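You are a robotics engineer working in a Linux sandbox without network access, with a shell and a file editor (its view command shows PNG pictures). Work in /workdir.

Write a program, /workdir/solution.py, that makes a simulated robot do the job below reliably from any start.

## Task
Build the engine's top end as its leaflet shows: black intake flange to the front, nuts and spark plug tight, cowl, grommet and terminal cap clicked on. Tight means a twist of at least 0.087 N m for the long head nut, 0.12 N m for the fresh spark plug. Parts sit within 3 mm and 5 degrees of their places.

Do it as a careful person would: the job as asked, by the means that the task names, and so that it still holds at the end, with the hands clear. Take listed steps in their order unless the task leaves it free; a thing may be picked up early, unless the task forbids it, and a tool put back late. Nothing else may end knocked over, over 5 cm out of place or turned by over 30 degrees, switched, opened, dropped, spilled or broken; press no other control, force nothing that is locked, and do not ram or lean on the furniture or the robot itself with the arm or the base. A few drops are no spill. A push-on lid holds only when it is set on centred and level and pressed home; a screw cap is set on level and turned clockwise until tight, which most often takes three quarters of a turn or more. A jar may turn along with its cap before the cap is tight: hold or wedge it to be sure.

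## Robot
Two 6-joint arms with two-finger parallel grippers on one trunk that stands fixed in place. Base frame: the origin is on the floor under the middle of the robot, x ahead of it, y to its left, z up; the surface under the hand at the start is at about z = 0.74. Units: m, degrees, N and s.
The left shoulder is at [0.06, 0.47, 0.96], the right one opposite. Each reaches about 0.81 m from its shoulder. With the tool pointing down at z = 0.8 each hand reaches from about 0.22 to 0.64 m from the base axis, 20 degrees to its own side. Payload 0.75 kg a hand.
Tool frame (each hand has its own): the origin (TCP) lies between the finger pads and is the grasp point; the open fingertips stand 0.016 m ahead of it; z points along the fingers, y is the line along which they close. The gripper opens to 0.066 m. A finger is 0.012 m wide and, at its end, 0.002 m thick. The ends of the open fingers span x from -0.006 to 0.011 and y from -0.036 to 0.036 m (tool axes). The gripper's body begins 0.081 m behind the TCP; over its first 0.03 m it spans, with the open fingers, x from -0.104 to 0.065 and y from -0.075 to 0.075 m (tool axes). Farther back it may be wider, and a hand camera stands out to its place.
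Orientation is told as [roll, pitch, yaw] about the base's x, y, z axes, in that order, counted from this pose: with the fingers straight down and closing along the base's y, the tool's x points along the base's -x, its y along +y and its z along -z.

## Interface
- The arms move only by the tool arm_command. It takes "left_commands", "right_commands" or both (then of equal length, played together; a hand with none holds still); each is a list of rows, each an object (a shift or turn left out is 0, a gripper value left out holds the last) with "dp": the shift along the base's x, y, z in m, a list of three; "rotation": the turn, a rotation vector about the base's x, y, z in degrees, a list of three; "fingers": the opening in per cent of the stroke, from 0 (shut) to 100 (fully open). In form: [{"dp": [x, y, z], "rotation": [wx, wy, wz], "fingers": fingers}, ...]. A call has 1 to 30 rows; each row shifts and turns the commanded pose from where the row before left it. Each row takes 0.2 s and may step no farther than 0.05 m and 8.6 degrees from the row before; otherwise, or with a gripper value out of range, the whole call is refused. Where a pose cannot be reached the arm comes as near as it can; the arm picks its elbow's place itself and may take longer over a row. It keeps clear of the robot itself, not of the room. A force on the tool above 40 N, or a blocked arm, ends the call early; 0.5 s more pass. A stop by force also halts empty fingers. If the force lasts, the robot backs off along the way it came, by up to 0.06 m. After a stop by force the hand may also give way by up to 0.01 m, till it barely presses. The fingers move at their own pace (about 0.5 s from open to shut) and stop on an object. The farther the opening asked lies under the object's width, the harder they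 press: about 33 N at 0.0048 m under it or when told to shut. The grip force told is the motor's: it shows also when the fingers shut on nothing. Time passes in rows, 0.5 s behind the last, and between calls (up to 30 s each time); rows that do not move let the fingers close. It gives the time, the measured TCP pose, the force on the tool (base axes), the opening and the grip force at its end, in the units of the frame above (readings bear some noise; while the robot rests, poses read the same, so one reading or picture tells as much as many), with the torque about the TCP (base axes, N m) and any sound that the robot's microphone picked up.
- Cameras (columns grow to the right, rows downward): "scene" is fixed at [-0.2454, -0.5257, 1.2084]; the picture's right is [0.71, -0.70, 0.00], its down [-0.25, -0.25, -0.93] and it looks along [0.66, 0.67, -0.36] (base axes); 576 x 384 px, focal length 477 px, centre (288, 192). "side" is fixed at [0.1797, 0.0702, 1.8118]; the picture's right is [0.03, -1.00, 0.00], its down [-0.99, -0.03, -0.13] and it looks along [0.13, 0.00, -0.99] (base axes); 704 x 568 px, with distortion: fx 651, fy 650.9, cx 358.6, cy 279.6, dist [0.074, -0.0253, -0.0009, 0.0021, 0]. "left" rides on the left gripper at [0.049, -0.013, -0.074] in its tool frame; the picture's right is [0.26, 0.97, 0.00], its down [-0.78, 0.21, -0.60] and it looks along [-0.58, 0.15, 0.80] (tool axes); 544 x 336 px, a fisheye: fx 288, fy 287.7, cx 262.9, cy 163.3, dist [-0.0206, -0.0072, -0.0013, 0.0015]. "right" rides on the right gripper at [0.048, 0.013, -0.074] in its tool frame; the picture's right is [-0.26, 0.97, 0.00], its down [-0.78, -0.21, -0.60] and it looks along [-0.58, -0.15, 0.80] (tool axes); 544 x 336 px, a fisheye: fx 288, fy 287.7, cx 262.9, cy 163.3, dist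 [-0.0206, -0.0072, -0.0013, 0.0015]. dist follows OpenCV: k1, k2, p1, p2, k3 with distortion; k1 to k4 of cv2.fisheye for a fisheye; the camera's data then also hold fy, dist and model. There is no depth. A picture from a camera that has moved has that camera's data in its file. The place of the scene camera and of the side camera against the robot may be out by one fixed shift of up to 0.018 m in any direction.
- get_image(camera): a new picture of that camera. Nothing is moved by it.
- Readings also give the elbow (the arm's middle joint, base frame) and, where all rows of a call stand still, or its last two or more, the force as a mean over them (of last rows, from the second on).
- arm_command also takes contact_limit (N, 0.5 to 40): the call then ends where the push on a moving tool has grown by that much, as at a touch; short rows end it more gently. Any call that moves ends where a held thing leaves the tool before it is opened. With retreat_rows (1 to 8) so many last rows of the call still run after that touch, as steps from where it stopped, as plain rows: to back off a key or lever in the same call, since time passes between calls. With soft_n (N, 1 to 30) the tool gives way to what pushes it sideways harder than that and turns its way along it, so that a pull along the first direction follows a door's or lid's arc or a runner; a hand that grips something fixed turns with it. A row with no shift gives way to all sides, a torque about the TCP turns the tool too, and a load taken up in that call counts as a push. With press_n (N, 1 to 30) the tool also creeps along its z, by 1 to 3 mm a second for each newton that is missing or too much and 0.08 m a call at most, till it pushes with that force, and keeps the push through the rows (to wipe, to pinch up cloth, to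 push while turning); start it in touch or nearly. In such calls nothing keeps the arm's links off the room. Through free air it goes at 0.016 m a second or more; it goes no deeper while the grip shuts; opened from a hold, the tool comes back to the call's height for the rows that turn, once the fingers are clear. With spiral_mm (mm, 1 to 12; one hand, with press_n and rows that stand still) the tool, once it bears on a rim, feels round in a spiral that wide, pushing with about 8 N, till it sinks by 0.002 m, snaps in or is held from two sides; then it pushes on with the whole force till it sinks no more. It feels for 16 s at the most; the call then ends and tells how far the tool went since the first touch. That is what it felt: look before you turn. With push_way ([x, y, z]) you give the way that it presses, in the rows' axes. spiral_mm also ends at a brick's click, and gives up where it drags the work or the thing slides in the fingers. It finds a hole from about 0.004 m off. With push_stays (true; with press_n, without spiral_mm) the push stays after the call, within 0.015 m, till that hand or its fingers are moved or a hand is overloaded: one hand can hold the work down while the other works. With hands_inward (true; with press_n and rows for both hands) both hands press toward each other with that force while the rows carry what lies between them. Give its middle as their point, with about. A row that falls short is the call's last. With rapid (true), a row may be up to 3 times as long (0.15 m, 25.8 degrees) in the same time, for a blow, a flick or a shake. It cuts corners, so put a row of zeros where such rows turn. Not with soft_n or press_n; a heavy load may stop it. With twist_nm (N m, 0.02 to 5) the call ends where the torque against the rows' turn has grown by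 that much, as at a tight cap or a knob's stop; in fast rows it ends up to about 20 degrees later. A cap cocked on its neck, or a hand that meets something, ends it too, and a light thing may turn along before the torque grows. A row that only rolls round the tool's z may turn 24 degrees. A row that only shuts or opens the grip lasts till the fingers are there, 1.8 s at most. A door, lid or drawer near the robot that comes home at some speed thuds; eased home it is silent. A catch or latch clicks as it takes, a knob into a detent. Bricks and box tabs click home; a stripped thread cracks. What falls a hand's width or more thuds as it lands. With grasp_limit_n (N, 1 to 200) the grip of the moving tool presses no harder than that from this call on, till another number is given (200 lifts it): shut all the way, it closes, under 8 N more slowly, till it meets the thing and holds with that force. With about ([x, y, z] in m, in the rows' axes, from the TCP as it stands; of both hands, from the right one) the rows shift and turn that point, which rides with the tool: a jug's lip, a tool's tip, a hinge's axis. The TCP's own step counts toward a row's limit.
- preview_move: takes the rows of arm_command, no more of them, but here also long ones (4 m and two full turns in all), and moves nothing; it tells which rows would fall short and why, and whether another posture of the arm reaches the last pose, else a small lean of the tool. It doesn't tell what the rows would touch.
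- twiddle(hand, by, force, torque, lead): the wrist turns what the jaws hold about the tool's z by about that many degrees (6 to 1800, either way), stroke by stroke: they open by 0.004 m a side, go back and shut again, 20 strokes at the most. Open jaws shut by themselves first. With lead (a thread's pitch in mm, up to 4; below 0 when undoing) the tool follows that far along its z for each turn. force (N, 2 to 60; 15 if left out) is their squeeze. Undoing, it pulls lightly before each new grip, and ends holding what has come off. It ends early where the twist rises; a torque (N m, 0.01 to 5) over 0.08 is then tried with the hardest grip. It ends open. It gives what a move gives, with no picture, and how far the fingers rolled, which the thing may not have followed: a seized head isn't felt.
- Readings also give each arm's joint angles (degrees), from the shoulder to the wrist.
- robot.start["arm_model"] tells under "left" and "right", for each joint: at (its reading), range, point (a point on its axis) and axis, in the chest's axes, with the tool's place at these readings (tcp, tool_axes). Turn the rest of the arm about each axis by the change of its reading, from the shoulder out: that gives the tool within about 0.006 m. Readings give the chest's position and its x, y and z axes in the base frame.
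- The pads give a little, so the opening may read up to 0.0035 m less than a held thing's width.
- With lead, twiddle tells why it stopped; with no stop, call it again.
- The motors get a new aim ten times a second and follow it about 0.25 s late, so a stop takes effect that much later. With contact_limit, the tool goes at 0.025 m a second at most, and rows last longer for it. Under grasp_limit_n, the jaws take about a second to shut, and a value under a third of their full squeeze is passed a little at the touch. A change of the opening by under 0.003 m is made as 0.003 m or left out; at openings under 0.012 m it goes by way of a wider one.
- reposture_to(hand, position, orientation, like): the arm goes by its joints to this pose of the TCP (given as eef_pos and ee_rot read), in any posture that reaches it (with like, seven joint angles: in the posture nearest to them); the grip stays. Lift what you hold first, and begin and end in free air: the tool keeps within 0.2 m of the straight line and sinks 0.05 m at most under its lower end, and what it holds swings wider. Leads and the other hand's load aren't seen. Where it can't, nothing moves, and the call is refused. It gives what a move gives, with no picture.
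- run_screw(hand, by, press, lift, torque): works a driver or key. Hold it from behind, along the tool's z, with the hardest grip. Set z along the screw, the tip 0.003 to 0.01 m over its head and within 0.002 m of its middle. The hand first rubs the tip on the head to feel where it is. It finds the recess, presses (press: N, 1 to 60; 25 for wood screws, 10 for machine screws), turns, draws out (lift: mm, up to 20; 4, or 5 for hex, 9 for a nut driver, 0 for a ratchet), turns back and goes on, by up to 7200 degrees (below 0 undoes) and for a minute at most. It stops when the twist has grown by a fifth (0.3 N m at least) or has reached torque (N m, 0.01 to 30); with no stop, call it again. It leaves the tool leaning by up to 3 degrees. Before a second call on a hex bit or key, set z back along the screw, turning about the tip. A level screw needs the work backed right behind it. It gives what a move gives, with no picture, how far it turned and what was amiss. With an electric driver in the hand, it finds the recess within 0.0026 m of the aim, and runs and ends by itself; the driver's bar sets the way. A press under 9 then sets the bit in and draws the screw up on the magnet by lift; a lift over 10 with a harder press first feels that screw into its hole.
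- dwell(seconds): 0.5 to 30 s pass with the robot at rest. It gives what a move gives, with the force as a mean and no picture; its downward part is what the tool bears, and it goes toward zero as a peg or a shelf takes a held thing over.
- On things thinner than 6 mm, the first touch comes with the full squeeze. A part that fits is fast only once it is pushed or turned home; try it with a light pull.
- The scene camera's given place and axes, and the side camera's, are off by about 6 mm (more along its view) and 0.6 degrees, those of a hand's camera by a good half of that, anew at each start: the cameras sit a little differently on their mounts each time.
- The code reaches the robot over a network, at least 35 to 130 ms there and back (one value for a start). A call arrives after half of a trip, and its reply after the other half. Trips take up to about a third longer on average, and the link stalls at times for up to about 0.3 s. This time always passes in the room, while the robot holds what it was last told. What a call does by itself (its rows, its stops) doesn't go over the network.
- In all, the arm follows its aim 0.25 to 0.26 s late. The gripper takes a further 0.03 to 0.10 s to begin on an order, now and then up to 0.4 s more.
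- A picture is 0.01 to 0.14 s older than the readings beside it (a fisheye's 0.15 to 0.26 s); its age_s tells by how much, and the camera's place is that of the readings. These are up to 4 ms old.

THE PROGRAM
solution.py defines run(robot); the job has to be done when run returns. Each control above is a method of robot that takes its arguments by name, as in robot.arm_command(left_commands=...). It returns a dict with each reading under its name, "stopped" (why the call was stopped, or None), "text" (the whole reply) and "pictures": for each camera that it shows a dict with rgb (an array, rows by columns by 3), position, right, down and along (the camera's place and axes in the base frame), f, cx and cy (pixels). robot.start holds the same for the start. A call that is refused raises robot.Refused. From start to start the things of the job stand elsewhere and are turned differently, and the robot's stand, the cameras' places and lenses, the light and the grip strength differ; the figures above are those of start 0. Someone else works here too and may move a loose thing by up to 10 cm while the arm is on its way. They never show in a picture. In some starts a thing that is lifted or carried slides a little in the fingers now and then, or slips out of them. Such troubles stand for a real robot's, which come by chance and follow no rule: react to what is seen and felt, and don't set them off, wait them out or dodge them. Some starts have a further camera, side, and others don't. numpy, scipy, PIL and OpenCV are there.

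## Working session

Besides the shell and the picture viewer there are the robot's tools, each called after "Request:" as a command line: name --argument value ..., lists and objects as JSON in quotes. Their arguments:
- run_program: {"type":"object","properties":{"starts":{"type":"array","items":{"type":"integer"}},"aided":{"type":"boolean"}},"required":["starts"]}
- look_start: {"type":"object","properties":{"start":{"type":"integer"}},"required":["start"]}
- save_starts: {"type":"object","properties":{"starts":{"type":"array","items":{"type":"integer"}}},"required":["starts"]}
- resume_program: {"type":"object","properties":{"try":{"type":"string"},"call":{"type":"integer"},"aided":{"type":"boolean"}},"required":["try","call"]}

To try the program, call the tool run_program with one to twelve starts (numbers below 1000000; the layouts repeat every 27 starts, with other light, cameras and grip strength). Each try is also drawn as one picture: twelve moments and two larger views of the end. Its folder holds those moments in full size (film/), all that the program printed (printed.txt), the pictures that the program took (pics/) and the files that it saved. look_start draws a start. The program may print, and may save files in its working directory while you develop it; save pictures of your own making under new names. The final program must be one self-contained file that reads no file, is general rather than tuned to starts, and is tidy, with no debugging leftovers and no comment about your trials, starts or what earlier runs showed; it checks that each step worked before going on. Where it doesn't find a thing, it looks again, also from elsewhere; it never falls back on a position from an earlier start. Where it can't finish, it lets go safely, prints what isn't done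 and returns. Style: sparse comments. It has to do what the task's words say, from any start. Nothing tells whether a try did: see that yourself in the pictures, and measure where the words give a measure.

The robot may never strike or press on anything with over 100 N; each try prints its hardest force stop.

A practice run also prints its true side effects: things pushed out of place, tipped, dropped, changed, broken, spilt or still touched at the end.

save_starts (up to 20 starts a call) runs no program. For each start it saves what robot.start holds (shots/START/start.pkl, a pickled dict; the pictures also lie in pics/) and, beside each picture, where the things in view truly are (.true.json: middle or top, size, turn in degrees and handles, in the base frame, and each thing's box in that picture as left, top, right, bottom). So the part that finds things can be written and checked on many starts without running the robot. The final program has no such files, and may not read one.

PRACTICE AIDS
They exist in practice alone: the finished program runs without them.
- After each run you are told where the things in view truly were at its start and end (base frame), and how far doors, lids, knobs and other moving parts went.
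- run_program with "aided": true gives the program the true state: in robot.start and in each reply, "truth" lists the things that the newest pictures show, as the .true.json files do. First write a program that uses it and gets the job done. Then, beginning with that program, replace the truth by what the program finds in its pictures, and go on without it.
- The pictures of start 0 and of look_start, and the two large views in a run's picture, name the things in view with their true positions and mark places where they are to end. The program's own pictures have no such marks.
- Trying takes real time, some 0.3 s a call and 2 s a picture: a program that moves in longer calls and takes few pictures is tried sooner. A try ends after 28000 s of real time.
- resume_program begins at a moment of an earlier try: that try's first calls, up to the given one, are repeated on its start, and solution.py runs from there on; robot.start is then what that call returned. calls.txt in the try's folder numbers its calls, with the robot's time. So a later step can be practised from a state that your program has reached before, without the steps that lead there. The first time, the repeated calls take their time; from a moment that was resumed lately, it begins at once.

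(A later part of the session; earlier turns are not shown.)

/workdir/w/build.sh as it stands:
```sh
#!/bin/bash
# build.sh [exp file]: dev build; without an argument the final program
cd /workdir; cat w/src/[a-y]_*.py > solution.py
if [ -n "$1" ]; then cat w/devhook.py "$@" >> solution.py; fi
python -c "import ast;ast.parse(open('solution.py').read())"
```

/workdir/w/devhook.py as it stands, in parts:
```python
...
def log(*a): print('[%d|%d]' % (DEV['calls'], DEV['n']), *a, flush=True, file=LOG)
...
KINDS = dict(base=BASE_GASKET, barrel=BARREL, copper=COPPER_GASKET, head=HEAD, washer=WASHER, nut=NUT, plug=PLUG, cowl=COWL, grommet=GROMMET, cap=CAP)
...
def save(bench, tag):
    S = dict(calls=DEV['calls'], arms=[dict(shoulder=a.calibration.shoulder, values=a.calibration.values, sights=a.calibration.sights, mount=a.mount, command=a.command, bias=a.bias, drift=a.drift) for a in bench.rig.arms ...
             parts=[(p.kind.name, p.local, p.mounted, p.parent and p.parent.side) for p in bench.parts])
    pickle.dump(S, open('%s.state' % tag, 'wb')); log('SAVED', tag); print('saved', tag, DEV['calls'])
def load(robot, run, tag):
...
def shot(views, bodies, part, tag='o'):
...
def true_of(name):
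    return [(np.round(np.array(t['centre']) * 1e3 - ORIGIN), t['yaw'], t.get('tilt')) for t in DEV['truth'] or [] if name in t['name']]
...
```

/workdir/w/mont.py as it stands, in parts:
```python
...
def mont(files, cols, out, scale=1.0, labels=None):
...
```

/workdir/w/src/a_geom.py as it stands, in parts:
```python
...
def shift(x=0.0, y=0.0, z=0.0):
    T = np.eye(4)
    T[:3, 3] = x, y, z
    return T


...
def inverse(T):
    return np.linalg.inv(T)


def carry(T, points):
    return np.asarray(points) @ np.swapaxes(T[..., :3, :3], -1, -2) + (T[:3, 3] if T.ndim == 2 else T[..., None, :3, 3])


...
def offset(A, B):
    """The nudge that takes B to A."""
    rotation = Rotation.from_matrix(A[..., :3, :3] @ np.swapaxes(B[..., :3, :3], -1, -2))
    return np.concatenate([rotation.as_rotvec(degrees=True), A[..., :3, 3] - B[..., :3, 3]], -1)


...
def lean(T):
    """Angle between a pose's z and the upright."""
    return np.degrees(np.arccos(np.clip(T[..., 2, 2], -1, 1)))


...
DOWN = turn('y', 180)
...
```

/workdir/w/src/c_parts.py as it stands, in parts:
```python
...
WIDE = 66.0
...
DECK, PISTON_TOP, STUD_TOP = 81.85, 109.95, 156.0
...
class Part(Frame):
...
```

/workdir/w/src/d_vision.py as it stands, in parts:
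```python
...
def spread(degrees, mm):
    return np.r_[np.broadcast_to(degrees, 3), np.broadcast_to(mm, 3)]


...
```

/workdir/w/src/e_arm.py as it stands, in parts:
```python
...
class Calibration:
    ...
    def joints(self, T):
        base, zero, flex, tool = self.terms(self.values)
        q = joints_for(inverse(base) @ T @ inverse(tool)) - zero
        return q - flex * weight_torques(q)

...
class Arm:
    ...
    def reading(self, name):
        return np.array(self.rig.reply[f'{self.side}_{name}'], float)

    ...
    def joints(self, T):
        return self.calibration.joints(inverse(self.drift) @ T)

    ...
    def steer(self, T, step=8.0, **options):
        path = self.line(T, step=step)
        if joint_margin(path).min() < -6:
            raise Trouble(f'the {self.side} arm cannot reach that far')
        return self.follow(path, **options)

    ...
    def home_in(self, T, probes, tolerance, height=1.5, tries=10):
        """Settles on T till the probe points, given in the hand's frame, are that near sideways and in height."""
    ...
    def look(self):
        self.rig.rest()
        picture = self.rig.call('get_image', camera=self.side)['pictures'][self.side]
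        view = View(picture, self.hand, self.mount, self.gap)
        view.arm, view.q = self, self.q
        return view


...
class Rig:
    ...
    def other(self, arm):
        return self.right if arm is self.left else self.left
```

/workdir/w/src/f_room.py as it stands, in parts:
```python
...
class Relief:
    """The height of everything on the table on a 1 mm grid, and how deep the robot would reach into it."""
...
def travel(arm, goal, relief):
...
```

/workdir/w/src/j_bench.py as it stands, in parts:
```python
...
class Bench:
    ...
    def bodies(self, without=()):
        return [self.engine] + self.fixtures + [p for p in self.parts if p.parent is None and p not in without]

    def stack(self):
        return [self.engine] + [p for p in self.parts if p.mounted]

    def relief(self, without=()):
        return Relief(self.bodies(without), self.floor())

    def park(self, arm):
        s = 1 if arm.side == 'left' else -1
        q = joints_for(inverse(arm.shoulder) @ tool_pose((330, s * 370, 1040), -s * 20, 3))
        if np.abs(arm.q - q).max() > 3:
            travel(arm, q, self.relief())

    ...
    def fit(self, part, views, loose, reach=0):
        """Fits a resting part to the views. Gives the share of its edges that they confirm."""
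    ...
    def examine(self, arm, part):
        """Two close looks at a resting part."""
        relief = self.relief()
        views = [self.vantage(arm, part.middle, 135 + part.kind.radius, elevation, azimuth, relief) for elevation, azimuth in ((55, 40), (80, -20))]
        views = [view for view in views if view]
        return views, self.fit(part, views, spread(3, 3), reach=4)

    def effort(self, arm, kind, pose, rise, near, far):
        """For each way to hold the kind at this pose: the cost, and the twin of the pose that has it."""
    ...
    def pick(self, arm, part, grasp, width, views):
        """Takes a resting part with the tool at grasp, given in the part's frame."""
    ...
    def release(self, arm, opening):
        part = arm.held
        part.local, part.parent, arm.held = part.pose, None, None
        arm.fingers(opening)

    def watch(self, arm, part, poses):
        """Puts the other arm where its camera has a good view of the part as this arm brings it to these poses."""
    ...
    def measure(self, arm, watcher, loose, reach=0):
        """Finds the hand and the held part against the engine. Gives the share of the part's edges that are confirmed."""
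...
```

```bash
cd /workdir; cat w/src/j_bench.py w/devhook.py w/x5.py
```

```text
# ---------------------------------------------------------------- handling

class Bench:
    """What is known of the table, and the moves that handle its parts."""

    def __init__(self, rig):
        self.rig, self.engine = rig, Frame(np.eye(4), CRANKCASE)
        self.parts, self.fixtures = [], []

    def bodies(self, without=()):
        return [self.engine] + self.fixtures + [p for p in self.parts if p.parent is None and p not in without]

    def stack(self):
        return [self.engine] + [p for p in self.parts if p.mounted]

    def relief(self, without=()):
        return Relief(self.bodies(without), self.floor())

    def park(self, arm):
        s = 1 if arm.side == 'left' else -1
        q = joints_for(inverse(arm.shoulder) @ tool_pose((330, s * 370, 1040), -s * 20, 3))
        if np.abs(arm.q - q).max() > 3:
            travel(arm, q, self.relief())

    def vantage(self, arm, target, distance, elevation, azimuth, relief=None):
        """Takes the best picture of the target that the arm can, the azimuth counted from its own side."""
        relief = relief or self.relief()
        azimuth += heading(target - arm.base[:3, 3])
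        poses, grid = camera_poses(arm, target, distance + np.array([0, 20, 45, 80, 130]), np.arange(20, 91, 5),
                                   azimuth + np.arange(-45, 46, 15), [0])
        Q = arm.calibration.joints(poses)
        cost = norm((grid - [distance, elevation, azimuth, 0]) / [2, 1, 1.5, 1]) + 999 * (joint_margin(Q) < 4)
        best = np.argsort(cost)[:150]
        best = best[cost[best] < 999]
        if len(best):
            best = best[(relief.reach_depth(arm, Q[best], 8) == 0) & (apart(arm, Q[best], self.rig.other(arm)) > 20)]
        if not len(best):
            return None
        travel(arm, Q[best[0]], relief)
        return arm.look()

    def fit(self, part, views, loose, reach=0):
        """Fits a resting part to the views. Gives the share of its edges that they confirm."""
        blockers = [b for b in self.bodies() if norm(b.pose[:2, 3] - part.pose[:2, 3]) < 130]
        free = {view.hand: (view.hand.local, spread(0.12, 0.5)) for view in views}
        free[part] = part.local, loose
        pairs = [(view, body) for view in views for body in [part] + self.stack() * part.mounted]
        support, _ = refine(dict.fromkeys(pairs), free, blockers, (9, 7, 6, 5)[4 - reach:] + (4, 3, 2, 1.5, 1.5))
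        return share({k: v for k, v in support.items() if k[1] is part})

    def examine(self, arm, part):
        """Two close looks at a resting part."""
        relief = self.relief()
        views = [self.vantage(arm, part.middle, 135 + part.kind.radius, elevation, azimuth, relief) for elevation, azimuth in ((55, 40), (80, -20))]
        views = [view for view in views if view]
        return views, self.fit(part, views, spread(3, 3), reach=4)

    def effort(self, arm, kind, pose, rise, near, far):
        """For each way to hold the kind at this pose: the cost, and the twin of the pose that has it."""
        tools = pose @ kind.twins[:, None] @ kind.tools
        Q = arm.calibration.joints(tools)
        margin = np.minimum(joint_margin(Q), joint_margin(arm.calibration.joints(shift(z=rise) @ tools)))
        cost = np.where((margin > 0) & (tools[..., 2, 2] < 0.2), np.maximum(12 - margin, 0) ** 1.5 * 0.6, np.inf)
        cost += np.maximum(np.abs(Q[..., 3]) - 45, 0) * 0.1 + np.abs(Q[..., 5]) * 0.02
        cost[np.isnan(cost)] = np.inf
        for width in set(kind.widths):
            at = np.isfinite(cost) & (kind.widths == width)
            if at.any():
                points = carry(tools[at], skin(finger_solids(min(width + 7, WIDE)), 4))
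                cost[at] += (15 * near.depth(points, 0) + 2 * far.depth(points, 2) + 0.6 * far.depth(points, 6)
                             + 6 * near.arm_depth(arm, Q[at]) + 0.6 * near.arm_depth(arm, Q[at], 10))
        return cost.min(0), cost.argmin(0)

    def pick(self, arm, part, grasp, width, views):
        """Takes a resting part with the tool at grasp, given in the part's frame."""
        relief, opening = self.relief(), min(width + 8, WIDE)
        arm.fingers(WIDE)
        rise = relief.reach_depth(arm, arm.calibration.joints(part.pose @ grasp), 6)
        rise = max(rise, carry(part.pose, part.shape.corners)[:, 2].max() - carry(part.pose @ grasp, TIP)[2]) + 12
        travel(arm, arm.calibration.joints(shift(z=rise) @ part.pose @ grasp), relief)
        view = arm.look()
        support = self.fit(part, views + [view], spread(2, 1.5))
        arm.drift = view.hand.local @ inverse(arm.calibration.hand(view.q))
        log('last look', support, offset(arm.drift @ arm.hand, arm.hand))
        T = part.pose @ grasp
        arm.fingers(opening)
        arm.steer(shift(z=5) @ T)
        arm.home_in(shift(z=5) @ T, TIP[None], 0.8, tries=5)
        arm.steer(T)
        arm.home_in(T, TIP[None], 1.0, 1.0, tries=4)
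        log('at grasp', offset(arm.hand, T))
        arm.fingers(0, part.kind.squeeze)
        log('gap', arm.gap, 'for', width, 'force', arm.reading('grip_force'), offset(arm.hand, T))
        if abs(arm.gap - width + 1.5) > 3.5:
            raise Trouble(f'the {part.kind.name} is not in the fingers')
        part.local = inverse(arm.hand) @ part.pose
        part.local[1, 3] = inverse(grasp)[1, 3]
        part.parent, arm.held = arm, part
        arm.steer(shift(z=rise + 8) @ T)

    def release(self, arm, opening):
        part = arm.held
        part.local, part.parent, arm.held = part.pose, None, None
        arm.fingers(opening)

    def watch(self, arm, part, poses):
        """Puts the other arm where its camera has a good view of the part as this arm brings it to these poses."""
        watcher, relief = self.rig.other(arm), self.relief()
        target = carry(poses[0], [0, 0, min(part.kind.height / 2, 8)])
        views, grid = camera_poses(watcher, target, [170, 200, 240], np.arange(10, 61, 10),
                                   heading(target - watcher.base[:3, 3]) + np.arange(-60, 61, 15), [-40, 0, 40])
        Q, hand = watcher.calibration.joints(views), poses[0] @ inverse(part.local)
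        ok = np.flatnonzero(joint_margin(Q) > 4)
        ok = ok[relief.reach_depth(watcher, Q[ok], 10) == 0]
        for pose in poses:
            ok = ok[apart(watcher, Q[ok], arm, arm.calibration.joints(pose @ inverse(part.local))) > 15]
        if not len(ok):
            return None
        own = unit(target - carry(hand, arm.mount[:3, 3]))
        blockers = [Frame(hand, hand_shape(arm.gap))] + self.stack()
        points = carry(poses[0], part.shape.edges[::len(part.shape.edges) // 60 + 1, :3])
        cost = {}
        for i in ok:
            eye = carry(views[i], watcher.mount[:3, 3])
            key = tuple(grid[i, :3])
            if key not in cost:
                hidden = np.any([b.shape.hides(carry(inverse(b.pose), points), carry(inverse(b.pose), eye)) for b in blockers], 0)
                cost[key] = 100 * hidden.mean() + 40 * (unit(target - eye) @ own) ** 2 + 0.15 * grid[i, 0] + 0.4 * abs(grid[i, 1] - 28)
        best = min(ok, key=lambda i: cost[tuple(grid[i, :3])] + 0.1 * abs(grid[i, 3]))
        log('watch', grid[best], cost[tuple(grid[best, :3])])
        travel(watcher, Q[best], relief)
        return watcher

    def measure(self, arm, watcher, loose, reach=0):
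        """Finds the hand and the held part against the engine. Gives the share of the part's edges that are confirmed."""
        part, own = arm.held, arm.look()
        views = [own] + ([watcher.look()] if watcher else [])
        part.parent, fingers = own.hand, Frame(np.eye(4), hand_shape(own.gap), own.hand)
        free = {view.hand: (view.hand.local, spread(0.25, 0.8)) for view in views}
        free[part] = part.local, loose
        pairs = [(view, body) for view in views for body in [part] + self.stack()] + [(view, fingers) for view in views[1:]]
        support, H = refine(pairs, free, [fingers], (12, 9, 7, 5)[4 - reach:] + (4, 3, 2, 1.5, 1.5))
        shot(views, [part] + self.stack() + [fingers], part)
        log('measure', [np.round(support[k], 2).tolist() for k in support if k[1] in (part, self.engine, fingers)], 'hand', offset(own.hand.local, free[own.hand][0]),
            'grip', offset(part.local, free[part][0]), 'gap', own.gap)
        part.parent, arm.drift = arm, own.hand.local @ inverse(arm.calibration.hand(own.q))
        for view in views[1:]:
            watcher.drift = view.hand.local @ inverse(watcher.calibration.hand(view.q))
        return share({k: v for k, v in support.items() if k[1] is part})


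# ================================================================ DEV
import pickle, time, sys, os, traceback
np.set_printoptions(precision=2, suppress=True, linewidth=200)
DEV = dict(calls=0, n=0, views=[], t0=time.time())
_call, _look = Rig.call, Arm.look
LOG = open('log.txt', 'w')
def log(*a): print('[%d|%d]' % (DEV['calls'], DEV['n']), *a, flush=True, file=LOG)
def call(self, name, **k):
    r = _call(self, name, **k); DEV['calls'] += 1
    if name != 'get_image' and (r.get('stopped') or 'short' in r.get('text', '')):
        log('STOP', name, r.get('stopped'), [l[:300] for l in r['text'].split('\n') if 'short' in l or 'note' in l.lower()])
    if name == 'get_image': DEV['pic'] = list(r['pictures'].values())[0]; DEV['truth'] = r.get('truth')
    return r
def look(self):
    v = _look(self); v.n = DEV['n']
    p = {k: x for k, x in DEV['pic'].items() if k != 'rgb'}
    cv2.imwrite('v%04d.png' % v.n, v.rgb[:, :, ::-1])
    extra = DEV['snap']() if 'snap' in DEV else {}
    pickle.dump(dict(pic=p, side=self.side, q=v.q, hand=v.hand.local, mount=self.mount, gap=v.gap, truth=DEV['truth'], call=DEV['calls'],
                     other=self.rig.other(self).hand, other_gap=self.rig.other(self).gap, **extra), open('v%04d.pkl' % v.n, 'wb'))
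    DEV['n'] += 1
    return v
Rig.call, Arm.look = call, look

LAY={0:(0,0),1:(0,0),3:(0,0),21:(0,0),5:(0,-50),6:(0,-50),23:(0,-50),15:(0,50),26:(0,50),11:(0,100),8:(50,0),10:(50,0),12:(50,0),13:(50,0),19:(50,0),25:(50,0),4:(50,-50),16:(50,-50),18:(50,-50),22:(50,-50),9:(50,-100),24:(50,100),20:(100,0),2:(100,-50),7:(100,-100),14:(100,50),17:(150,0)}
START = int(os.getcwd().split('start')[-1].split('_')[0])
ORIGIN = np.array([440 + LAY[START % 27][0], 30 + LAY[START % 27][1], 740.])
def shots():
    sys.path.insert(0, '/workdir/w'); c = os.getcwd(); os.chdir('/workdir'); import tr; T = tr.truth(START % 27); os.chdir(c)
    return [(t['name'], np.array(t['centre']) * 1e3 - ORIGIN, t['yaw'], t.get('tilt', 0), np.array(t['size']) * 1e3) for t in T]

KINDS = dict(base=BASE_GASKET, barrel=BARREL, copper=COPPER_GASKET, head=HEAD, washer=WASHER, nut=NUT, plug=PLUG, cowl=COWL, grommet=GROMMET, cap=CAP)
def truth_parts():
    out = []
    for n, p, y, t, s in shots():
        k = KINDS[n.split()[0] if 'gasket' in n else n.split()[-1]]
        T = shift(*p) @ turn('z', y + 90) @ turn('y', t if t < 60 else 0) @ shift(x=3 * (k is BARREL), z=-k.height / 2)
        if t >= 60: T = shift(*p) @ turn('z', y) @ turn('y', 90) @ turn('z', 30) @ shift(z=-k.height / 2)
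        out.append(Part(k, T))
    return out
def save(bench, tag):
    S = dict(calls=DEV['calls'], arms=[dict(shoulder=a.calibration.shoulder, values=a.calibration.values, sights=a.calibration.sights, mount=a.mount, command=a.command, bias=a.bias, drift=a.drift) for a in bench.rig.arms],
             parts=[(p.kind.name, p.local, p.mounted, p.parent and p.parent.side) for p in bench.parts])
    pickle.dump(S, open('%s.state' % tag, 'wb')); log('SAVED', tag); print('saved', tag, DEV['calls'])
def load(robot, run, tag):
    S = pickle.load(open('/workdir/runs/%03d_start%d/%s.state' % (run, START, tag), 'rb')); rig = Rig.__new__(Rig)
    rig.robot, rig.reply, rig.still = robot, dict(robot.start), False; rig.arms = []
    for side, c in zip(('left', 'right'), S['arms']):
        a = Arm.__new__(Arm); a.rig, a.side, a.shoulder = rig, side, shift(60, 470 if side == 'left' else -470, 960)
        a.calibration = Calibration(c['shoulder']); a.calibration.values = c['values']; a.calibration.sights = c['sights']
        a.mount, a.command, a.bias, a.drift, a.held = c['mount'], c['command'], c['bias'], c['drift'], None; rig.arms.append(a)
    rig.left, rig.right = rig.arms; DEV['calls'] = S['calls']; b = Bench(rig)
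    for n, T, m, h in S['parts']:
        p = Part([k for k in KINDS.values() if k.name == n][0], T); p.mounted = m; b.parts.append(p)
        if h: p.parent = getattr(rig, h); p.parent.held = p
    dev_fixtures(b); return b
def dev_fixtures(b):
    b.fixtures = [Frame(shift(-155, -225), Shape(Solid(rectangle(22, 150), 0, 6), *[Solid(rectangle(22, 7, y=y), 6, 15) for y in (-66, -22, 22, 66)])),
                  Frame(shift(-25, -150), Shape(Solid(rectangle(32, 32), 0, 15))), Frame(shift(-135, 225), Shape(Solid(rectangle(42, 156), 0, 6, show='')))]
def dev_floor(self):
    floor = np.full(Relief.SIZE, -.5, np.float32); x = np.arange(Relief.SIZE[0]) + Relief.CORNER[0]
    floor += np.clip(2.3 * (x - 150), 0, 270)[:, None]; floor[x < 195 - ORIGIN[0]] = 92; floor[:, 890:] = np.maximum(floor[:, 890:], 45); return floor
if not hasattr(Bench, 'floor'): Bench.floor = dev_floor
def shot(views, bodies, part, tag='o'):
    ims = []
    for v in views:
        c = v.project(part.middle); R = int((part.kind.radius * 1.25 + part.kind.height * .3 + 16) * 288 / norm(part.middle - v.eye)); s = 200 / R
        A = np.array([[-s, 0, 200 + s * c[0]], [0, -s, 200 + s * c[1]]]); a = cv2.warpAffine(np.ascontiguousarray(v.rgb[:, :, ::-1]), A, (400, 400), flags=cv2.INTER_CUBIC); a = ((a / 255.) ** .75 * 255).astype(np.uint8)
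        for b in bodies:
            e = v.outline(b, bodies)
            if len(e):
                P, uv, n, _ = v.across(b.pose, e); d, t = v.find_edges(uv, n, 1.5)
                for p, k in zip(uv, (t > .15) & (abs(d) < .8)): cv2.circle(a, tuple(int(x) for x in (A @ np.r_[p, 1]) * 16), 14, ((0, 255, 0) if b is part else (255, 200, 0)) if k else (255, 0, 255), -1, cv2.LINE_AA, 4)
        cv2.putText(a, str(v.n), (4, 16), 0, .55, (0, 255, 255), 2); cv2.imwrite('%s%04d.jpg' % (tag, v.n), a)
def true_of(name):
    return [(np.round(np.array(t['centre']) * 1e3 - ORIGIN), t['yaw'], t.get('tilt')) for t in DEV['truth'] or [] if name in t['name']]
_call2 = Rig.call
def call2(self, name, **k):
    r = _call2(self, name, **k)
    if r.get('sound') or 'sound' in r.get('text', '').lower() or 'heard' in r.get('text', '').lower(): log('SOUND', {k: v for k, v in r.items() if 'sound' in k}, [l for l in r['text'].split('\n') if 'sound' in l.lower() or 'heard' in l.lower()])
    return r
Rig.call = call2
def run(robot):
    rig=Rig(robot); b=Bench(rig); b.parts=truth_parts(); dev_fixtures(b)
    for arm in rig.arms:
        s=1 if arm.side=='left' else -1; arm.reset(joints_for(inverse(arm.shoulder)@tool_pose((330,s*370,1040),-s*20,3)))
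    for arm in rig.arms:
        log(fit_fingers(arm),find_engine(arm,b.engine),calibrate(arm,b.engine),arm.calibration.values)
        s=1 if arm.side=='left' else -1; R=b.relief(); n=DEV['n']
        for i,xx in enumerate((-160,-30,100)):
            for j,yy in enumerate(((80,210,340) if s>0 else (-40,-150,-260))[::(-1)**i]):
                v=b.vantage(arm,np.array([xx,yy,0.]),280,85,30*(-1)**(i+j),R)
                if v and len(v.outline(b.engine))>120:
                    sup,H=fit_view(v,[b.engine],reach=8)
                    if sup>.6: arm.calibration.learn(v.q,v.hand.local,H)
        log('survey',n,DEV['n'],arm.calibration.values); b.park(arm)
    save(b,'survey'); log('time',time.time()-DEV['t0'])
```

```bash
cd /workdir; cat w/src/h_start.py; cat w/dev.py w/mont.py; for s in 0 5 17 7; do echo == $s; cat runs/016_start$s/log.txt; done; ls runs/016_start0 | head -30; ls runs
```

```text
# ---------------------------------------------------------------- getting to know the arms

def fit_fingers(arm):
    """Finds where the camera truly sits against the fingers."""
    views = []
    for gap in WIDE, 34:
        arm.fingers(gap)
        views.append(arm.look())
    arm.fingers(WIDE)
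    hand = Frame(np.eye(4))
    camera, pairs = Frame(arm.mount, parent=hand), []
    for view in views:
        view.camera = camera
        view.clear[3:-3, 3:-3] = True
        pairs.append((view, Frame(np.eye(4), finger_lines(view.gap), hand)))
    best, expected = (0.0, arm.mount), {camera: (arm.mount, spread(1.0, 4.0))}
    for guess in np.r_[np.zeros((1, 3)), 4 * np.eye(3), -4 * np.eye(3)]:
        camera.local = shift(*guess) @ arm.mount
        support, _ = refine(pairs, expected, reaches=(24, 18, 14, 10, 8, 6, 4, 3, 2, 1.5, 1.5))
        best = max(best, (share(support), camera.local), key=lambda b: b[0])
        if best[0] > 0.85:
            break
    if best[0] > 0.7:
        arm.mount = best[1]
    return best[0] > 0.7


def fit_view(view, bodies, blockers=(), reach=6, turns=(0,)):
    """Corrects the hand's pose in a view by things whose places are known. Gives the support and the information."""
    start, best = view.hand.local, None
    edges = np.concatenate([np.c_[carry(b.pose, e[:, :3]), e[:, 3:] @ b.pose[:3, :3].T]
                            for b in bodies for e in [view.outline(b, list(bodies) + list(blockers))]])
    if len(edges) < 30:
        return 0.0, np.zeros((6, 6))
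    middle, eye = edges[:, :3].mean(0), view.eye

    def swung(T, rotation):
        return shift(*eye) @ nudged(np.eye(4), np.r_[rotation, 0, 0, 0]) @ shift(*-eye) @ T
    for angle in turns:
        view.hand.local = swung(start, unit(middle - eye) * angle)
        score, here, there = view.slide(np.eye(4), edges, reach)
        if best is None or score > best[0]:
            best = score, swung(view.hand.local, np.degrees(np.cross(view.ray(there), view.ray(here))))
    view.hand.local = best[1]
    loose = spread(reach / 8, reach / 3)
    reaches = (8, 6, 5) * (reach > 20) + (4, 3, 2, 1.5, 1.5)
    support, information = refine([(view, b) for b in bodies], {view.hand: (start, loose)}, blockers, reaches)
    return share(support), information


def spot_plate(view):
    """The middle of the blue plate on the table, or None."""
    r, g, b = np.moveaxis(cv2.blur(view.rgb, (3, 3)).astype(float) + 5, -1, 0)
    blue = ((b > 1.45 * r) & (b > 1.08 * g) & view.clear).astype(np.uint8)
    count, labels = cv2.connectedComponents(cv2.dilate(blue, np.ones((15, 15), np.uint8)))
    for k in np.argsort(-np.bincount(labels[blue > 0], minlength=count))[:3]:
        uv = np.argwhere((labels == k) & (blue > 0))[:, ::-1]
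        if len(uv) > 400:
            middle, size, _ = cv2.minAreaRect(view.on_level(uv, 5)[:, :2].astype(np.float32))
            if 85 < min(size) and max(size) < 165:
                return np.array(middle)
    return None


def find_engine(arm, engine):
    s = 1 if arm.side == 'left' else -1
    for x, y, z in (330, 50, 1050), (400, -30, 1060), (330, 150, 1080), (440, 80, 1080), (280, 0, 1020):
        q = joints_for(inverse(arm.shoulder) @ tool_pose((x, s * y, z), -s * 10, 3))
        arm.follow(arm.arc(q))
        view = arm.look()
        middle = spot_plate(view)
        if middle is None:
            continue
        moved = shift(*[9.75, 0] - middle)
        view.hand.local = moved @ view.hand.local
        support, information = fit_view(view, [engine], reach=30, turns=np.arange(-12, 13, 3))
        if support > 0.55:
            arm.calibration = Calibration(moved @ arm.calibration.shoulder)
            arm.calibration.learn(view.q, view.hand.local, information)
            return True
    return False


def camera_poses(arm, target, distances, elevations, azimuths, rolls):
    """Hand poses whose camera has the target just clear of the fingertips, and the numbers that made each."""
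    grid = np.stack(np.meshgrid(distances, elevations, azimuths, rolls, indexing='ij'), -1).reshape(-1, 4)
    way = unit(TIP + [8, 0, 10] - arm.mount[:3, 3])
    aim = np.eye(4)
    aim[:3, :3] = np.array([np.cross([0, 1, 0], way), np.cross(way, np.cross([0, 1, 0], way)), way])
    aim[:3, :3] = unit(aim[:3, :3])
    back = np.zeros((len(grid), 4, 4)) + np.eye(4)
    back[:, 2, 3] = -grid[:, 0]
    return tool_pose(target, grid[:, 2], 90 - grid[:, 1], grid[:, 3]) @ back @ aim @ shift(*-arm.mount[:3, 3]), grid


def calibrate(arm, engine):
    outward = heading(-arm.base[:3, 3])
    for distance, elevation, azimuth, roll in ((300, 55, 0, 0), (260, 65, 30, 0), (260, 60, -30, 0), (240, 75, 0, 60), (240, 75, 0, -60),
                                               (230, 45, 20, 20), (230, 40, -25, -20), (210, 55, 45, 0), (300, 35, 0, 0),
                                               (210, 55, -45, 0), (190, 50, 0, 0)):
        poses, grid = camera_poses(arm, (0, 0, 85), distance + np.array([0, 30, 60]), elevation + np.arange(-24, 25, 6),
                                   outward + azimuth + np.arange(-20, 21, 10), [roll])
        Q = arm.calibration.joints(poses)
        cost = norm((grid - [distance, elevation, outward + azimuth, roll]) / [3, 1, 1, 1])
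        cost[(joint_margin(Q) < 4) | (poses[:, 2, 3] < STUD_TOP + 45)] = np.inf
        if np.isfinite(cost.min()):
            arm.follow(arm.arc(Q[cost.argmin()]))
            view = arm.look()
            early = len(arm.calibration.sights) < 6
            support, information = fit_view(view, [engine], reach=40 if early else 12, turns=np.arange(-6, 7, 3) if early else (0,))
            if support > 0.6:
                arm.calibration.learn(view.q, view.hand.local, information)
    return len(arm.calibration.sights) >= 7
import glob,pickle,sys,os,time
sys.path.insert(0,'/workdir/w')
for f in sorted(glob.glob('/workdir/w/src/[a-y]_*.py')): exec(compile(open(f).read(),f,'exec'))
from mont import mont
np.set_printoptions(precision=2,suppress=True,linewidth=200)
def rpy_pose(p,rpy):
    T=np.eye(4); T[:3,:3]=Rotation.from_euler('xyz',rpy,degrees=True).as_matrix(); T=T@DOWN; T[:3,3]=np.array(p)*1e3; return T
def cam_pose(p):
    T=np.eye(4); T[:3,:3]=Rotation.from_matrix(np.c_[p['right'],p['down'],p['along']]).as_matrix(); T[:3,3]=np.array(p['position'])*1e3; return T
def old(run,i,start='*'):
    f=sorted(glob.glob('/workdir/runs/%03d_start%s/%02d_*.pkl'%(run,start,i)))[0]; r=pickle.load(open(f,'rb')); h=list(r['pictures'])[0]; p=r['pictures'][h]
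    T=rpy_pose(r[h+'_eef_pos'],r[h+'_ee_rot']); v=View(p,T,inverse(T)@cam_pose(p),r[h+'_finger_gap']*1e3); v.r=r; v.h=h; v.read=T; v.p=p; v.name='%d_%d'%(run,i); return v
def drawv(v,bodies,size=500,blockers=(),pad=15,gamma=1.,box=None,dots=True):
    U=[];C=[]
    for b in bodies:
        e=v.outline(b,list(bodies)+list(blockers))
        if len(e):
            P,uv,n,_=v.across(b.pose,e); d,t=v.find_edges(uv,n,1.5); U.append(uv); C.append((t>.15)&(abs(d)<.8))
    if not U: U=[np.array([[0,0],[543,335.]])]; C=[np.zeros(2,bool)]
    uv=np.concatenate(U); ok=np.concatenate(C); c=uv if box is None else v.project(box)
    x0,y0=np.clip(c.min(0)-pad,0,[500,290]).astype(int); x1,y1=np.clip(c.max(0)+pad,[x0+20,y0+20],[544,336]).astype(int)
    s=size/max(x1-x0,y1-y0); a=v.rgb[y0:y1,x0:x1,::-1]
    if gamma!=1: a=((a/255.)**gamma*255).astype(np.uint8)
    a=cv2.resize(a,None,fx=s,fy=s,interpolation=cv2.INTER_CUBIC)
    if dots:
      for p,k in zip(uv,ok): cv2.circle(a,tuple(int(x) for x in ((p-[x0,y0]+.5)*s-.5)*16),18,(0,255,0) if k else (255,0,255),-1,cv2.LINE_AA,4)
    return np.ascontiguousarray(a[::-1,::-1])
def fitshape(make,par,names,pairs,free,reaches=(4,3,2,2,1.5,1.5),blockers=lambda v:(),pri=3.):
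    """pairs: (view, body); make(par,view)->Shape"""
    frames=list(free); nf=len(names); p0=dict(par)
    for reach in reaches:
        N=nf+6*len(frames); H=np.zeros((N,N)); g=np.zeros(N); cache={}; res=[]
        for v,b in pairs:
            key=v.gap if getattr(make,'gap',0) else 0
            if key not in cache:
                s0=make(par,v); D=[]
                for n in names:
                    for eps in (1e-3,-1e-3):
                        s1=make({**par,n:par[n]+eps},v)
                        if s1.edges.shape==s0.edges.shape and abs(s1.edges[:,:3]-s0.edges[:,:3]).max()<.3: break
                    D.append((s1.edges[:,:3]-s0.edges[:,:3])/eps if s1.edges.shape==s0.edges.shape else 0*s0.edges[:,:3])
                s0.edges=np.c_[s0.edges,np.arange(len(s0.edges))]; cache[key]=s0,np.array(D).reshape(nf,len(s0.edges),3)
            s0,D=cache[key]; b.shape=s0; T=b.pose
            e=s0.edges[s0.facing(carry(inverse(T),v.eye))]; e=e[v.shows(v.project(carry(T,e[:,:3])))]
            for o in [b]+list(blockers(v)):
                k=inverse(o.pose); e=e[~o.shape.hides(carry(k@T,e[:,:3]),carry(k,v.eye))]
            if len(e)<4: continue
            P,uv,n,sl=v.across(T,e); d,t=v.find_edges(uv,n,reach); J=np.zeros((len(P),N)); i=e[:,-1].astype(int)
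            J[:,:nf]=((D[:,i]@T[:3,:3].T)*sl).sum(2).T
            for k,f in enumerate(frames):
                sg=(f in b.chain())-(f in v.camera.chain())
                if sg:
                    A=f.parent.pose[:3,:3] if f.parent else np.eye(3); J[:,nf+6*k:nf+6*k+6]=sg*np.c_[np.radians(np.cross(P-f.pose[:3,3],sl))@A,sl@A]
            w=t/(1+(d/(.3*reach))**2)/(.4*reach)**2; c=np.flatnonzero(abs(J).sum(0)); H[np.ix_(c,c)]+=J[:,c].T@(J[:,c]*w[:,None]); g+=J.T@(w*d); res.append(abs(d[t>.3])); v.sup=np.mean((t>.15)&(abs(d)<.8))
        pr=np.concatenate([np.full(nf,pri**-2.)]+[np.asarray(free[f][1],float)**-2 for f in frames]); dr=np.concatenate([[par[n]-p0[n] for n in names]]+[offset(f.local,free[f][0]) for f in frames])
        x=np.linalg.solve(H+np.diag(pr),g-pr*dr)
        for i,n in enumerate(names): par[n]+=x[i]
        for k,f in enumerate(frames): f.local=nudged(f.local,x[nf+6*k:nf+6*k+6])
    C=np.linalg.inv(H+np.diag(pr))
    print(' '.join('%s=%.2f(%.2f)'%(n,par[n],C[i,i]**.5) for i,n in enumerate(names)),'| med %.3f'%np.median(np.concatenate(res)),'sup %.2f'%np.mean([v.sup for v,b in pairs if hasattr(v,'sup')]))
def nv(run,start,i):
    d='/workdir/runs/%03d_start%d/v%04d'%(run,start,i); r=pickle.load(open(d+'.pkl','rb')); p=dict(r['pic']); p['rgb']=cv2.imread(d+'.png')[:,:,::-1]
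    v=View(p,r['hand'],r['mount'],r['gap']); v.r=r; v.q=r['q']; v.side=r['side']; v.n=i; return v
import sys, cv2, numpy as np
def mont(files, cols, out, scale=1.0, labels=None):
    ims=[cv2.imread(f) if isinstance(f,str) else f for f in files]
    ims=[cv2.resize(i,None,fx=scale,fy=scale,interpolation=cv2.INTER_AREA if scale<1 else cv2.INTER_CUBIC) for i in ims]
    h=max(i.shape[0] for i in ims); w=max(i.shape[1] for i in ims)
    rows=(len(ims)+cols-1)//cols
    M=np.zeros((rows*h,cols*w,3),np.uint8)
    for k,i in enumerate(ims):
        r,c=divmod(k,cols)
        M[r*h:r*h+i.shape[0],c*w:c*w+i.shape[1]]=i
        if labels: cv2.putText(M,str(labels[k]),(c*w+4,r*h+16),cv2.FONT_HERSHEY_SIMPLEX,0.55,(0,255,255),2)
    cv2.imwrite(out,M)
import pickle,glob
def ld(f):
    r=pickle.load(open(f,'rb')); c=list(r['pictures'])[0]
    return r,c,r['pictures'][c]
def im(f,rot=True):
    r,c,p=ld(f); a=np.ascontiguousarray(p['rgb'][:,:,::-1])
    return np.ascontiguousarray(a[::-1,::-1]) if rot and c in('left','right') else a
def show(run,idx,cols=3,scale=1.0,out='w/m.png',rot=True):
    fs=[sorted(glob.glob('runs/%03d_*/%02d_*.pkl'%(run,i))+glob.glob('runs/%03d_*/%03d_*.pkl'%(run,i)))[0] for i in idx]
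    mont([im(f,rot) for f in fs],cols,out,scale,[f.split('/')[-1][:-4] for f in fs])
def crops(run,idx,box,cols=4,scale=2.0,out='w/m.png'):
    fs=[sorted(glob.glob('runs/%03d_*/%02d_*.pkl'%(run,i))+glob.glob('runs/%03d_*/%03d_*.pkl'%(run,i)))[0] for i in idx]
    ims=[]
    for f in fs:
        a=im(f); x0,y0,x1,y1=box
        if ld(f)[1]=='right': x0,x1=x0-40,x1-40
        ims.append(a[y0:y1,x0:x1])
    mont(ims,cols,out,scale,[f.split('/')[-1][:-4] for f in fs])
== 0
[45|14] True True True [  0.2    0.04  -1.14 -16.16 -14.38   1.9   -0.     0.31  -0.11   3.76   0.98   2.93   0.    -0.    -0.02   0.27   0.28  -0.    -0.06   0.01   0.03  -0.02  -0.1   -0.07]
[72|23] survey 14 23 [  0.29   0.07  -1.13 -15.95 -14.78   2.08  -0.     0.09  -0.06   3.74   0.98   2.93  -0.     0.    -0.     0.28   0.18   0.    -0.04  -0.01   0.03   0.11  -0.1    0.06]
[116|37] True True True [-0.07 -0.09 -0.97 20.   -5.03  0.7  -0.    0.14 -0.35  2.92  0.81 -1.28 -0.    0.    0.01  0.05  0.37 -0.   -0.02  0.09 -0.01 -0.04  0.08 -0.08]
[143|46] survey 37 46 [-0.03 -0.08 -0.95 20.45 -4.79  0.56 -0.   -0.01 -0.04  2.9   0.8  -1.27  0.    0.01 -0.03  0.08  0.24  0.   -0.02  0.09 -0.01  0.02  0.12 -0.03]
[144|46] SAVED survey
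[144|46] time 141.0091519355774
== 5
[45|14] True True True [ 0.1  -0.15  0.11  1.68  0.9   1.7   0.    0.19  0.07 -0.31 -0.15  0.5  -0.   -0.01  0.02  0.01  0.22  0.   -0.07  0.12  0.    0.09  0.05 -0.12]
[72|23] survey 14 23 [ 0.09 -0.16  0.12  1.77  0.82  1.85  0.    0.22  0.23 -0.32 -0.15  0.5  -0.   -0.01 -0.01  0.05  0.12 -0.   -0.06  0.11  0.    0.11  0.05 -0.06]
[116|37] True True True [  0.03   0.31  -0.44 -13.19 -16.19   0.93  -0.    -0.2   -0.27   0.59  -2.18   2.     0.     0.01  -0.03   0.25   0.43  -0.     0.02  -0.     0.02   0.06   0.22   0.03]
[143|46] survey 37 46 [  0.06   0.39  -0.42 -13.14 -16.02   1.08  -0.    -0.23   0.13   0.5   -2.24   2.05  -0.     0.01  -0.11   0.19   0.3    0.     0.03   0.01   0.02   0.07   0.24  -0.02]
[144|46] SAVED survey
[144|46] time 136.04376482963562
== 17
[45|14] True True True [ -0.27   0.2    0.02  12.53 -14.25   1.96   0.     0.1   -0.25  -0.09   2.14   0.23  -0.     0.     0.02   0.37   0.25  -0.    -0.04  -0.04   0.     0.13   0.05   0.03]
[72|23] survey 14 23 [ -0.09   0.36   0.    12.18 -13.83   3.06   0.     0.15  -0.45  -0.08   2.12   0.22  -0.    -0.01   0.04   0.25   0.17  -0.    -0.01  -0.06   0.     0.22   0.09   0.07]
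[116|37] True True True [ 0.14  0.01 -0.08  6.91 -4.1  -0.58 -0.   -0.27 -0.42  0.46  0.81 -1.36  0.    0.03  0.06  0.28  0.19  0.   -0.02  0.09 -0.01  0.06  0.21 -0.21]
[143|46] survey 37 46 [ 0.15  0.16 -0.18  5.99 -3.43 -0.23 -0.   -0.37 -0.1   0.42  0.77 -1.47  0.    0.03 -0.01  0.22  0.11  0.    0.01  0.08 -0.01 -0.05  0.23 -0.07]
[144|46] SAVED survey
[144|46] time 131.17124009132385
== 7
[45|14] True True True [-0.09 -0.11  1.19 20.29 21.92  1.39  0.   -0.2   0.12 -3.59  0.   -0.29 -0.    0.02  0.04  0.14 -0.01 -0.   -0.02 -0.04 -0.    0.16  0.06 -0.32]
[72|23] survey 14 23 [-0.   -0.06  1.16 20.59 22.01  1.41  0.   -0.37  0.09 -3.59 -0.03 -0.31  0.    0.02  0.06  0.09 -0.03  0.   -0.01 -0.04 -0.    0.24  0.02 -0.3 ]
[116|37] True True True [ -0.19  -0.04   0.87 -49.98  -9.09   0.72   0.     0.04  -0.02  -3.8   -3.04  -0.43   0.     0.01  -0.02   0.02   0.24   0.     0.11   0.1   -0.     0.02   0.22   0.06]
[143|46] survey 37 46 [ -0.27  -0.1    0.86 -50.    -9.22   0.94   0.     0.14  -0.08  -3.75  -3.03  -0.42   0.     0.01  -0.02   0.02   0.21   0.     0.05   0.1   -0.    -0.01   0.13  -0.03]
[144|46] SAVED survey
[144|46] time 133.85901165008545
calls.txt
film
film.png
log.txt
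pics
printed.txt
solution.py
survey.state
v0000.pkl
v0000.png
v0001.pkl
v0001.png
v0002.pkl
v0002.png
v0003.pkl
v0003.png
v0004.pkl
v0004.png
v0005.pkl
v0005.png
v0006.pkl
v0006.png
v0007.pkl
v0007.png
v0008.pkl
v0008.png
v0009.pkl
v0009.png
v0010.pkl
v0010.png
003_start5
004_start0
005_start0
006_start0
007_start0
008_start0
008_start26
008_start5
009_start0
009_start26
009_start5
010_start0
011_start0
011_start17
012_start0
013_start0
013_start17
013_start5
014_start0
015_start5
016_start0
016_start17
016_start5
016_start7
```

View /workdir/start0/pics/000_scene.png

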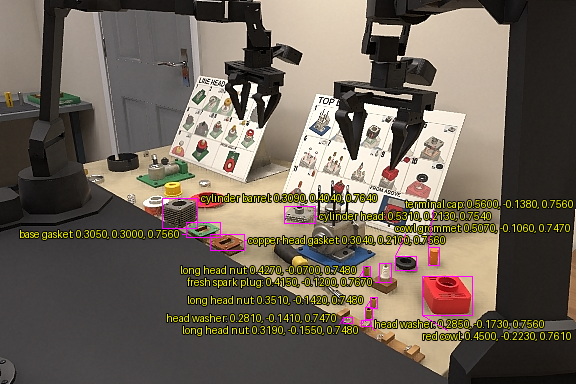

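```bash
cd /workdir; cat > w/xm.py <<'EOF'

def plan(b, part, target, rise):
    kind = part.kind
    ghost = Part(kind, target)
    here = b.relief(), b.relief([part])
    there = Relief(b.bodies([part]) + [ghost], b.floor()), b.relief([part] + b.stack()[1:])
    best = None
    for arm in b.rig.arms:
        c0, t0 = b.effort(arm, kind, part.pose, 40, *here)
        c1, t1 = b.effort(arm, kind, target, rise, *there)
        cost = c0 + c1 + kind.costs; i = cost.argmin()
        log('plan', arm.side, i, cost[i], c0[i], c1[i], kind.costs[i], 'tilt', lean(kind.tools[i] @ DOWN))
        if best is None or cost[i] < best[0]:
            best = cost[i], arm, kind.twins[t0[i]] @ kind.tools[i], kind.widths[i], target @ kind.twins[t1[i]] @ inverse(kind.twins[t0[i]])
    return best[1:]

def probes(part):
    r = min(part.kind.radius, 28)
    return carry(part.local, [(r, 0, 0), (0, r, 0), (-r, 0, 0), (0, -r, 0)])

def at(goal, z):
    return shift(z=z - min(goal[2, 3], carry(goal, [0, 0, 1])[2] + 1e3)) @ goal

def find(b, name):
    return [p for p in b.parts if p.kind is KINDS[name] and not p.mounted]

def fetch(b, part, target, entry):
    arm, grasp, width, goal = plan(b, part, target, entry + 20 - target[2, 3])
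    b.park(b.rig.other(arm))
    before = part.pose
    views, support = b.examine(arm, part); log('examine', support, offset(part.pose, before)); shot(views, [part], part)
    b.pick(arm, part, grasp, width, views)
    return arm, goal

def bring(b, arm, goal, entry):
    part = arm.held; up = lambda z: shift(z=z - carry(goal, part.shape.corners)[:, 2].min()) @ goal
    watcher = b.watch(arm, part, [up(entry + 10), goal])
    travel(arm, arm.calibration.joints(up(entry + 16) @ inverse(part.local)), b.relief())
    log('sup', b.measure(arm, watcher, spread(3, 2), reach=4), offset(part.pose, goal))
    arm.steer(up(entry + 7) @ inverse(part.local))
    log('sup', b.measure(arm, watcher, spread(1, 1)), offset(part.pose, goal))
    return watcher, up

def state(arm, goal):
    return offset(arm.held.pose, goal), 'F', arm.reading('force'), 'gap %.1f' % arm.gap
EOF
cat > w/x6.py <<'EOF'
def run(robot):
    b = load(robot, 16, 'survey'); part = find(b, 'base')[0]; target = shift(z=DECK)
    arm, goal = fetch(b, part, target, STUD_TOP)
    watcher, up = bring(b, arm, goal, STUD_TOP)
    save(b, 'over')
    log(arm.home_in(up(STUD_TOP + 3) @ inverse(part.local), probes(part), 0.45), *state(arm, goal))
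    for z in (STUD_TOP - 6, 125, 100, DECK + 6):
        arm.steer(up(z) @ inverse(part.local), step=10); log(z, *state(arm, goal))
        log('sup', b.measure(arm, watcher, spread(2, 1)), *state(arm, goal))
    b.release(arm, WIDE)
    arm.steer(shift(z=STUD_TOP - DECK + 10) @ arm.hand)
    part.local, part.mounted = goal, True
    views = [arm.look(), watcher.look()]
    log('check', b.fit(part, views, spread(2, 1)), offset(part.pose, goal), true_of('base')); shot(views, b.stack(), part)
    save(b, 'base')
EOF
w/build.sh w/xm.py w/x6.py
```

```text
(no output)
```

Request:
resume_program --try "016_start0" --call 144 --aided true

```text
start 0: the program ran to its end; ended at 267 s after 53 calls; force stops 0; side effects: none; picture: runs/017_start0/film.png
truly, at the start (base frame, m): base gasket middle [0.305, 0.3, 0.756], turned -90.0 degrees; cylinder barrel middle [0.309, 0.404, 0.764], turned -166.0 degrees; copper head gasket middle [0.304, 0.21, 0.756], turned -88.0 degrees; cylinder head middle [0.531, 0.213, 0.754], turned 114.0 degrees; head washer middle [0.281, -0.141, 0.747], turned -85.0 degrees; head washer middle [0.285, -0.173, 0.756], turned -90.0 degrees; head washer middle [0.284, -0.205, 0.747], turned -88.0 degrees; head washer middle [0.285, -0.251, 0.751], turned -88.0 degrees; long head nut middle [0.427, -0.07, 0.748], turned -81.0 degrees; long head nut middle [0.264, -0.065, 0.748], turned -127.0 degrees; long head nut middle [0.351, -0.142, 0.748], turned -102.0 degrees; long head nut middle [0.319, -0.155, 0.748], turned -92.0 degrees; fresh spark plug middle [0.415, -0.12, 0.767], turned -90.0 degrees; red cowl middle [0.45, -0.223, 0.761], turned 48.0 degrees; cowl grommet middle [0.507, -0.106, 0.747], turned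 -97.0 degrees; terminal cap middle [0.56, -0.138, 0.756], turned -68.0 degrees
truly, at the end (base frame, m): base gasket middle [0.439, 0.03, 0.823], turned 90.0 degrees; cylinder barrel middle [0.309, 0.404, 0.764], turned -166.0 degrees; copper head gasket middle [0.304, 0.21, 0.756], turned -88.0 degrees; cylinder head middle [0.531, 0.213, 0.754], turned 114.0 degrees; head washer middle [0.281, -0.141, 0.747], turned -85.0 degrees; head washer middle [0.285, -0.173, 0.756], turned -90.0 degrees; head washer middle [0.284, -0.205, 0.747], turned -88.0 degrees; head washer middle [0.285, -0.251, 0.751], turned -88.0 degrees; long head nut middle [0.427, -0.07, 0.748], turned -81.0 degrees; long head nut middle [0.264, -0.065, 0.748], turned -127.0 degrees; long head nut middle [0.351, -0.142, 0.748], turned -102.0 degrees; long head nut middle [0.319, -0.155, 0.748], turned -92.0 degrees; fresh spark plug middle [0.415, -0.12, 0.767], turned -90.0 degrees; red cowl middle [0.45, -0.223, 0.761], turned 48.0 degrees; cowl grommet middle [0.507, -0.106, 0.747], turned -97.0 degrees; terminal cap middle [0.56, -0.138, 0.756], turned -68.0 degrees
saved over 172
saved base 197
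```

```bash
cd /workdir; cat runs/017_start0/log.txt; cat > w/sh.py <<'EOF'
import sys,glob,cv2
sys.path.insert(0,'/workdir/w')
from mont import mont
# sh.py run start [cols scale] [indices]
run,start=int(sys.argv[1]),sys.argv[2]; cols=int(sys.argv[3]) if len(sys.argv)>3 else 4; sc=float(sys.argv[4]) if len(sys.argv)>4 else .8
d='/workdir/runs/%03d_start%s/'%(run,start); fs=[]
for a in sys.argv[5:]:
    k='v' if a[0]=='v' else 'o'; a=a.lstrip('vo'); r=a.split('-')
    for i in range(int(r[0]),int(r[-1])+1): fs+=glob.glob(d+'%s%04d.%s'%(k,i,'jpg' if k=='o' else 'png'))
fs=fs or sorted(glob.glob(d+'o*.jpg'))
ims=[cv2.imread(f)[::-1,::-1].copy() if f.endswith('png') else cv2.imread(f) for f in fs]
mont(ims,cols,'/workdir/w/m.png',sc,[f[-8:-4] if f.endswith('png') else '' for f in fs]); print(len(fs))
EOF
python w/sh.py 17 0 4 .85 0-1 3-8 13-16
```

```text
[144|0] plan left 9 12.654391017586345 0.601843736574187 5.352547281012159 6.7 tilt 6.000000000000026
[144|0] plan right 0 inf inf 9.08299217342465 31.0 tilt 59.999999999999986
[150|2] examine 0.9413145539906104 [ 0.03  0.7   0.02 -0.21  0.02 -0.01]
[154|3] last look 0.9375 [ 0.02 -0.01 -0.    0.22  0.03 -0.15]
[160|3] at grasp [-0.15 -0.03  0.4   0.42 -0.51 -0.36]
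[161|3] gap 59.6 for 60 force 6.3 [-0.16 -0.02  0.4   0.41 -0.31 -0.56]
[162|3] watch [240.    20.    38.02   0.  ] 58.92196795144804
[168|5] measure [[0.87, 199.0], [0.72, 314.0], [0.73, 172.0], [0.84, 306.0], [0.67, 112.0]] hand [ 0.02  0.22  0.22  0.12 -0.2   0.19] grip [ 0.01 -0.62 -0.22 -0.19  0.03  2.87] gap 59.6
[168|5] sup 0.8032345013477089 [ 0.42  0.95  0.52 -1.14  1.45 81.02]
[172|7] measure [[0.85, 199.0], [0.77, 290.0], [0.76, 172.0], [0.83, 300.0], [0.71, 112.0]] hand [-0.06 -0.01  0.13 -0.25  0.22 -0.1 ] grip [ 0.   -0.04 -0.05 -0.    0.02 -0.02] gap 59.6
[172|7] sup 0.8059299191374663 [ 0.14 -0.12  0.16 -0.13  0.36 79.53]
[172|7] SAVED over
[176|7] True [ 0.13  0.09  0.04 -0.41  0.27 76.18] F [-4.5  5.9 -1.1] gap 59.6
[177|7] 150.0 [ 0.01  0.28  0.19 -1.06  0.57 63.62] F [-2.9  4.3 -0.6] gap 59.6
[180|9] measure [[0.78, 184.0], [0.65, 302.0], [0.69, 153.0], [0.79, 278.0], [0.77, 110.0]] hand [0.   0.   0.03 0.27 0.   0.11] grip [-0.14 -0.   -0.07  0.07 -0.01 -0.02] gap 59.6
[180|9] sup 0.7388724035608308 [-0.15  0.38  0.36 -0.65  0.7  63.33] F [ 1.8 -1.6  0.9] gap 59.6
[181|9] 125 [ 0.06  0.12  0.04 -0.29  0.09 40.32] F [ 1.4 -1.4  1. ] gap 59.6
[184|11] measure [[0.8, 177.0], [0.67, 321.0], [0.65, 148.0], [0.73, 241.0], [0.81, 109.0]] hand [ 0.01 -0.12 -0.02  0.15  0.07 -0.13] grip [ 0.25 -0.02  0.03 -0.01  0.01 -0.1 ] gap 59.6
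[184|11] sup 0.7292307692307692 [ 0.33 -0.09  0.01 -0.3  -0.06 39.52] F [ 1.6 -1.4  0.8] gap 59.6
[185|11] 100 [-0.1   0.01  0.14 -0.66 -0.47 17.61] F [ 1.4 -0.9  1.3] gap 59.6
[188|13] measure [[0.76, 157.0], [0.67, 336.0], [0.55, 76.0], [0.6, 212.0], [0.97, 109.0]] hand [-0.01 -0.24 -0.07  0.08 -0.14 -0.48] grip [-0.05  0.13 -0.09  0.04 -0.01 -0.04] gap 59.6
[188|13] sup 0.6952789699570817 [-0.18 -0.36  0.15 -0.49 -0.61 16.89] F [-0.1 -0.9  1.5] gap 59.6
[189|13] 87.85 [-0.4  -0.04  0.03 -0.47 -0.16  5.17] F [ 0.8 -0.5  0.6] gap 59.6
[192|15] measure [[0.8, 124.0], [0.62, 339.0], [0.76, 21.0], [0.63, 186.0], [0.91, 103.0]] hand [ 0.05 -0.03  0.1  -0.11 -0.14 -0.  ] grip [ 0.16  0.05  0.03 -0.02  0.03 -0.05] gap 59.6
[192|15] sup 0.7931034482758621 [-0.18 -0.12  0.12 -0.6  -0.31  5.12] F [ 0.2 -1.1  1. ] gap 59.6
[197|17] check 0.7745098039215687 [ 0.02 -2.13  0.06 -0.99 -0.36 -0.29] [(array([-1.,  0., 83.]), 90.0, 0)]
[197|17] SAVED base
12
```

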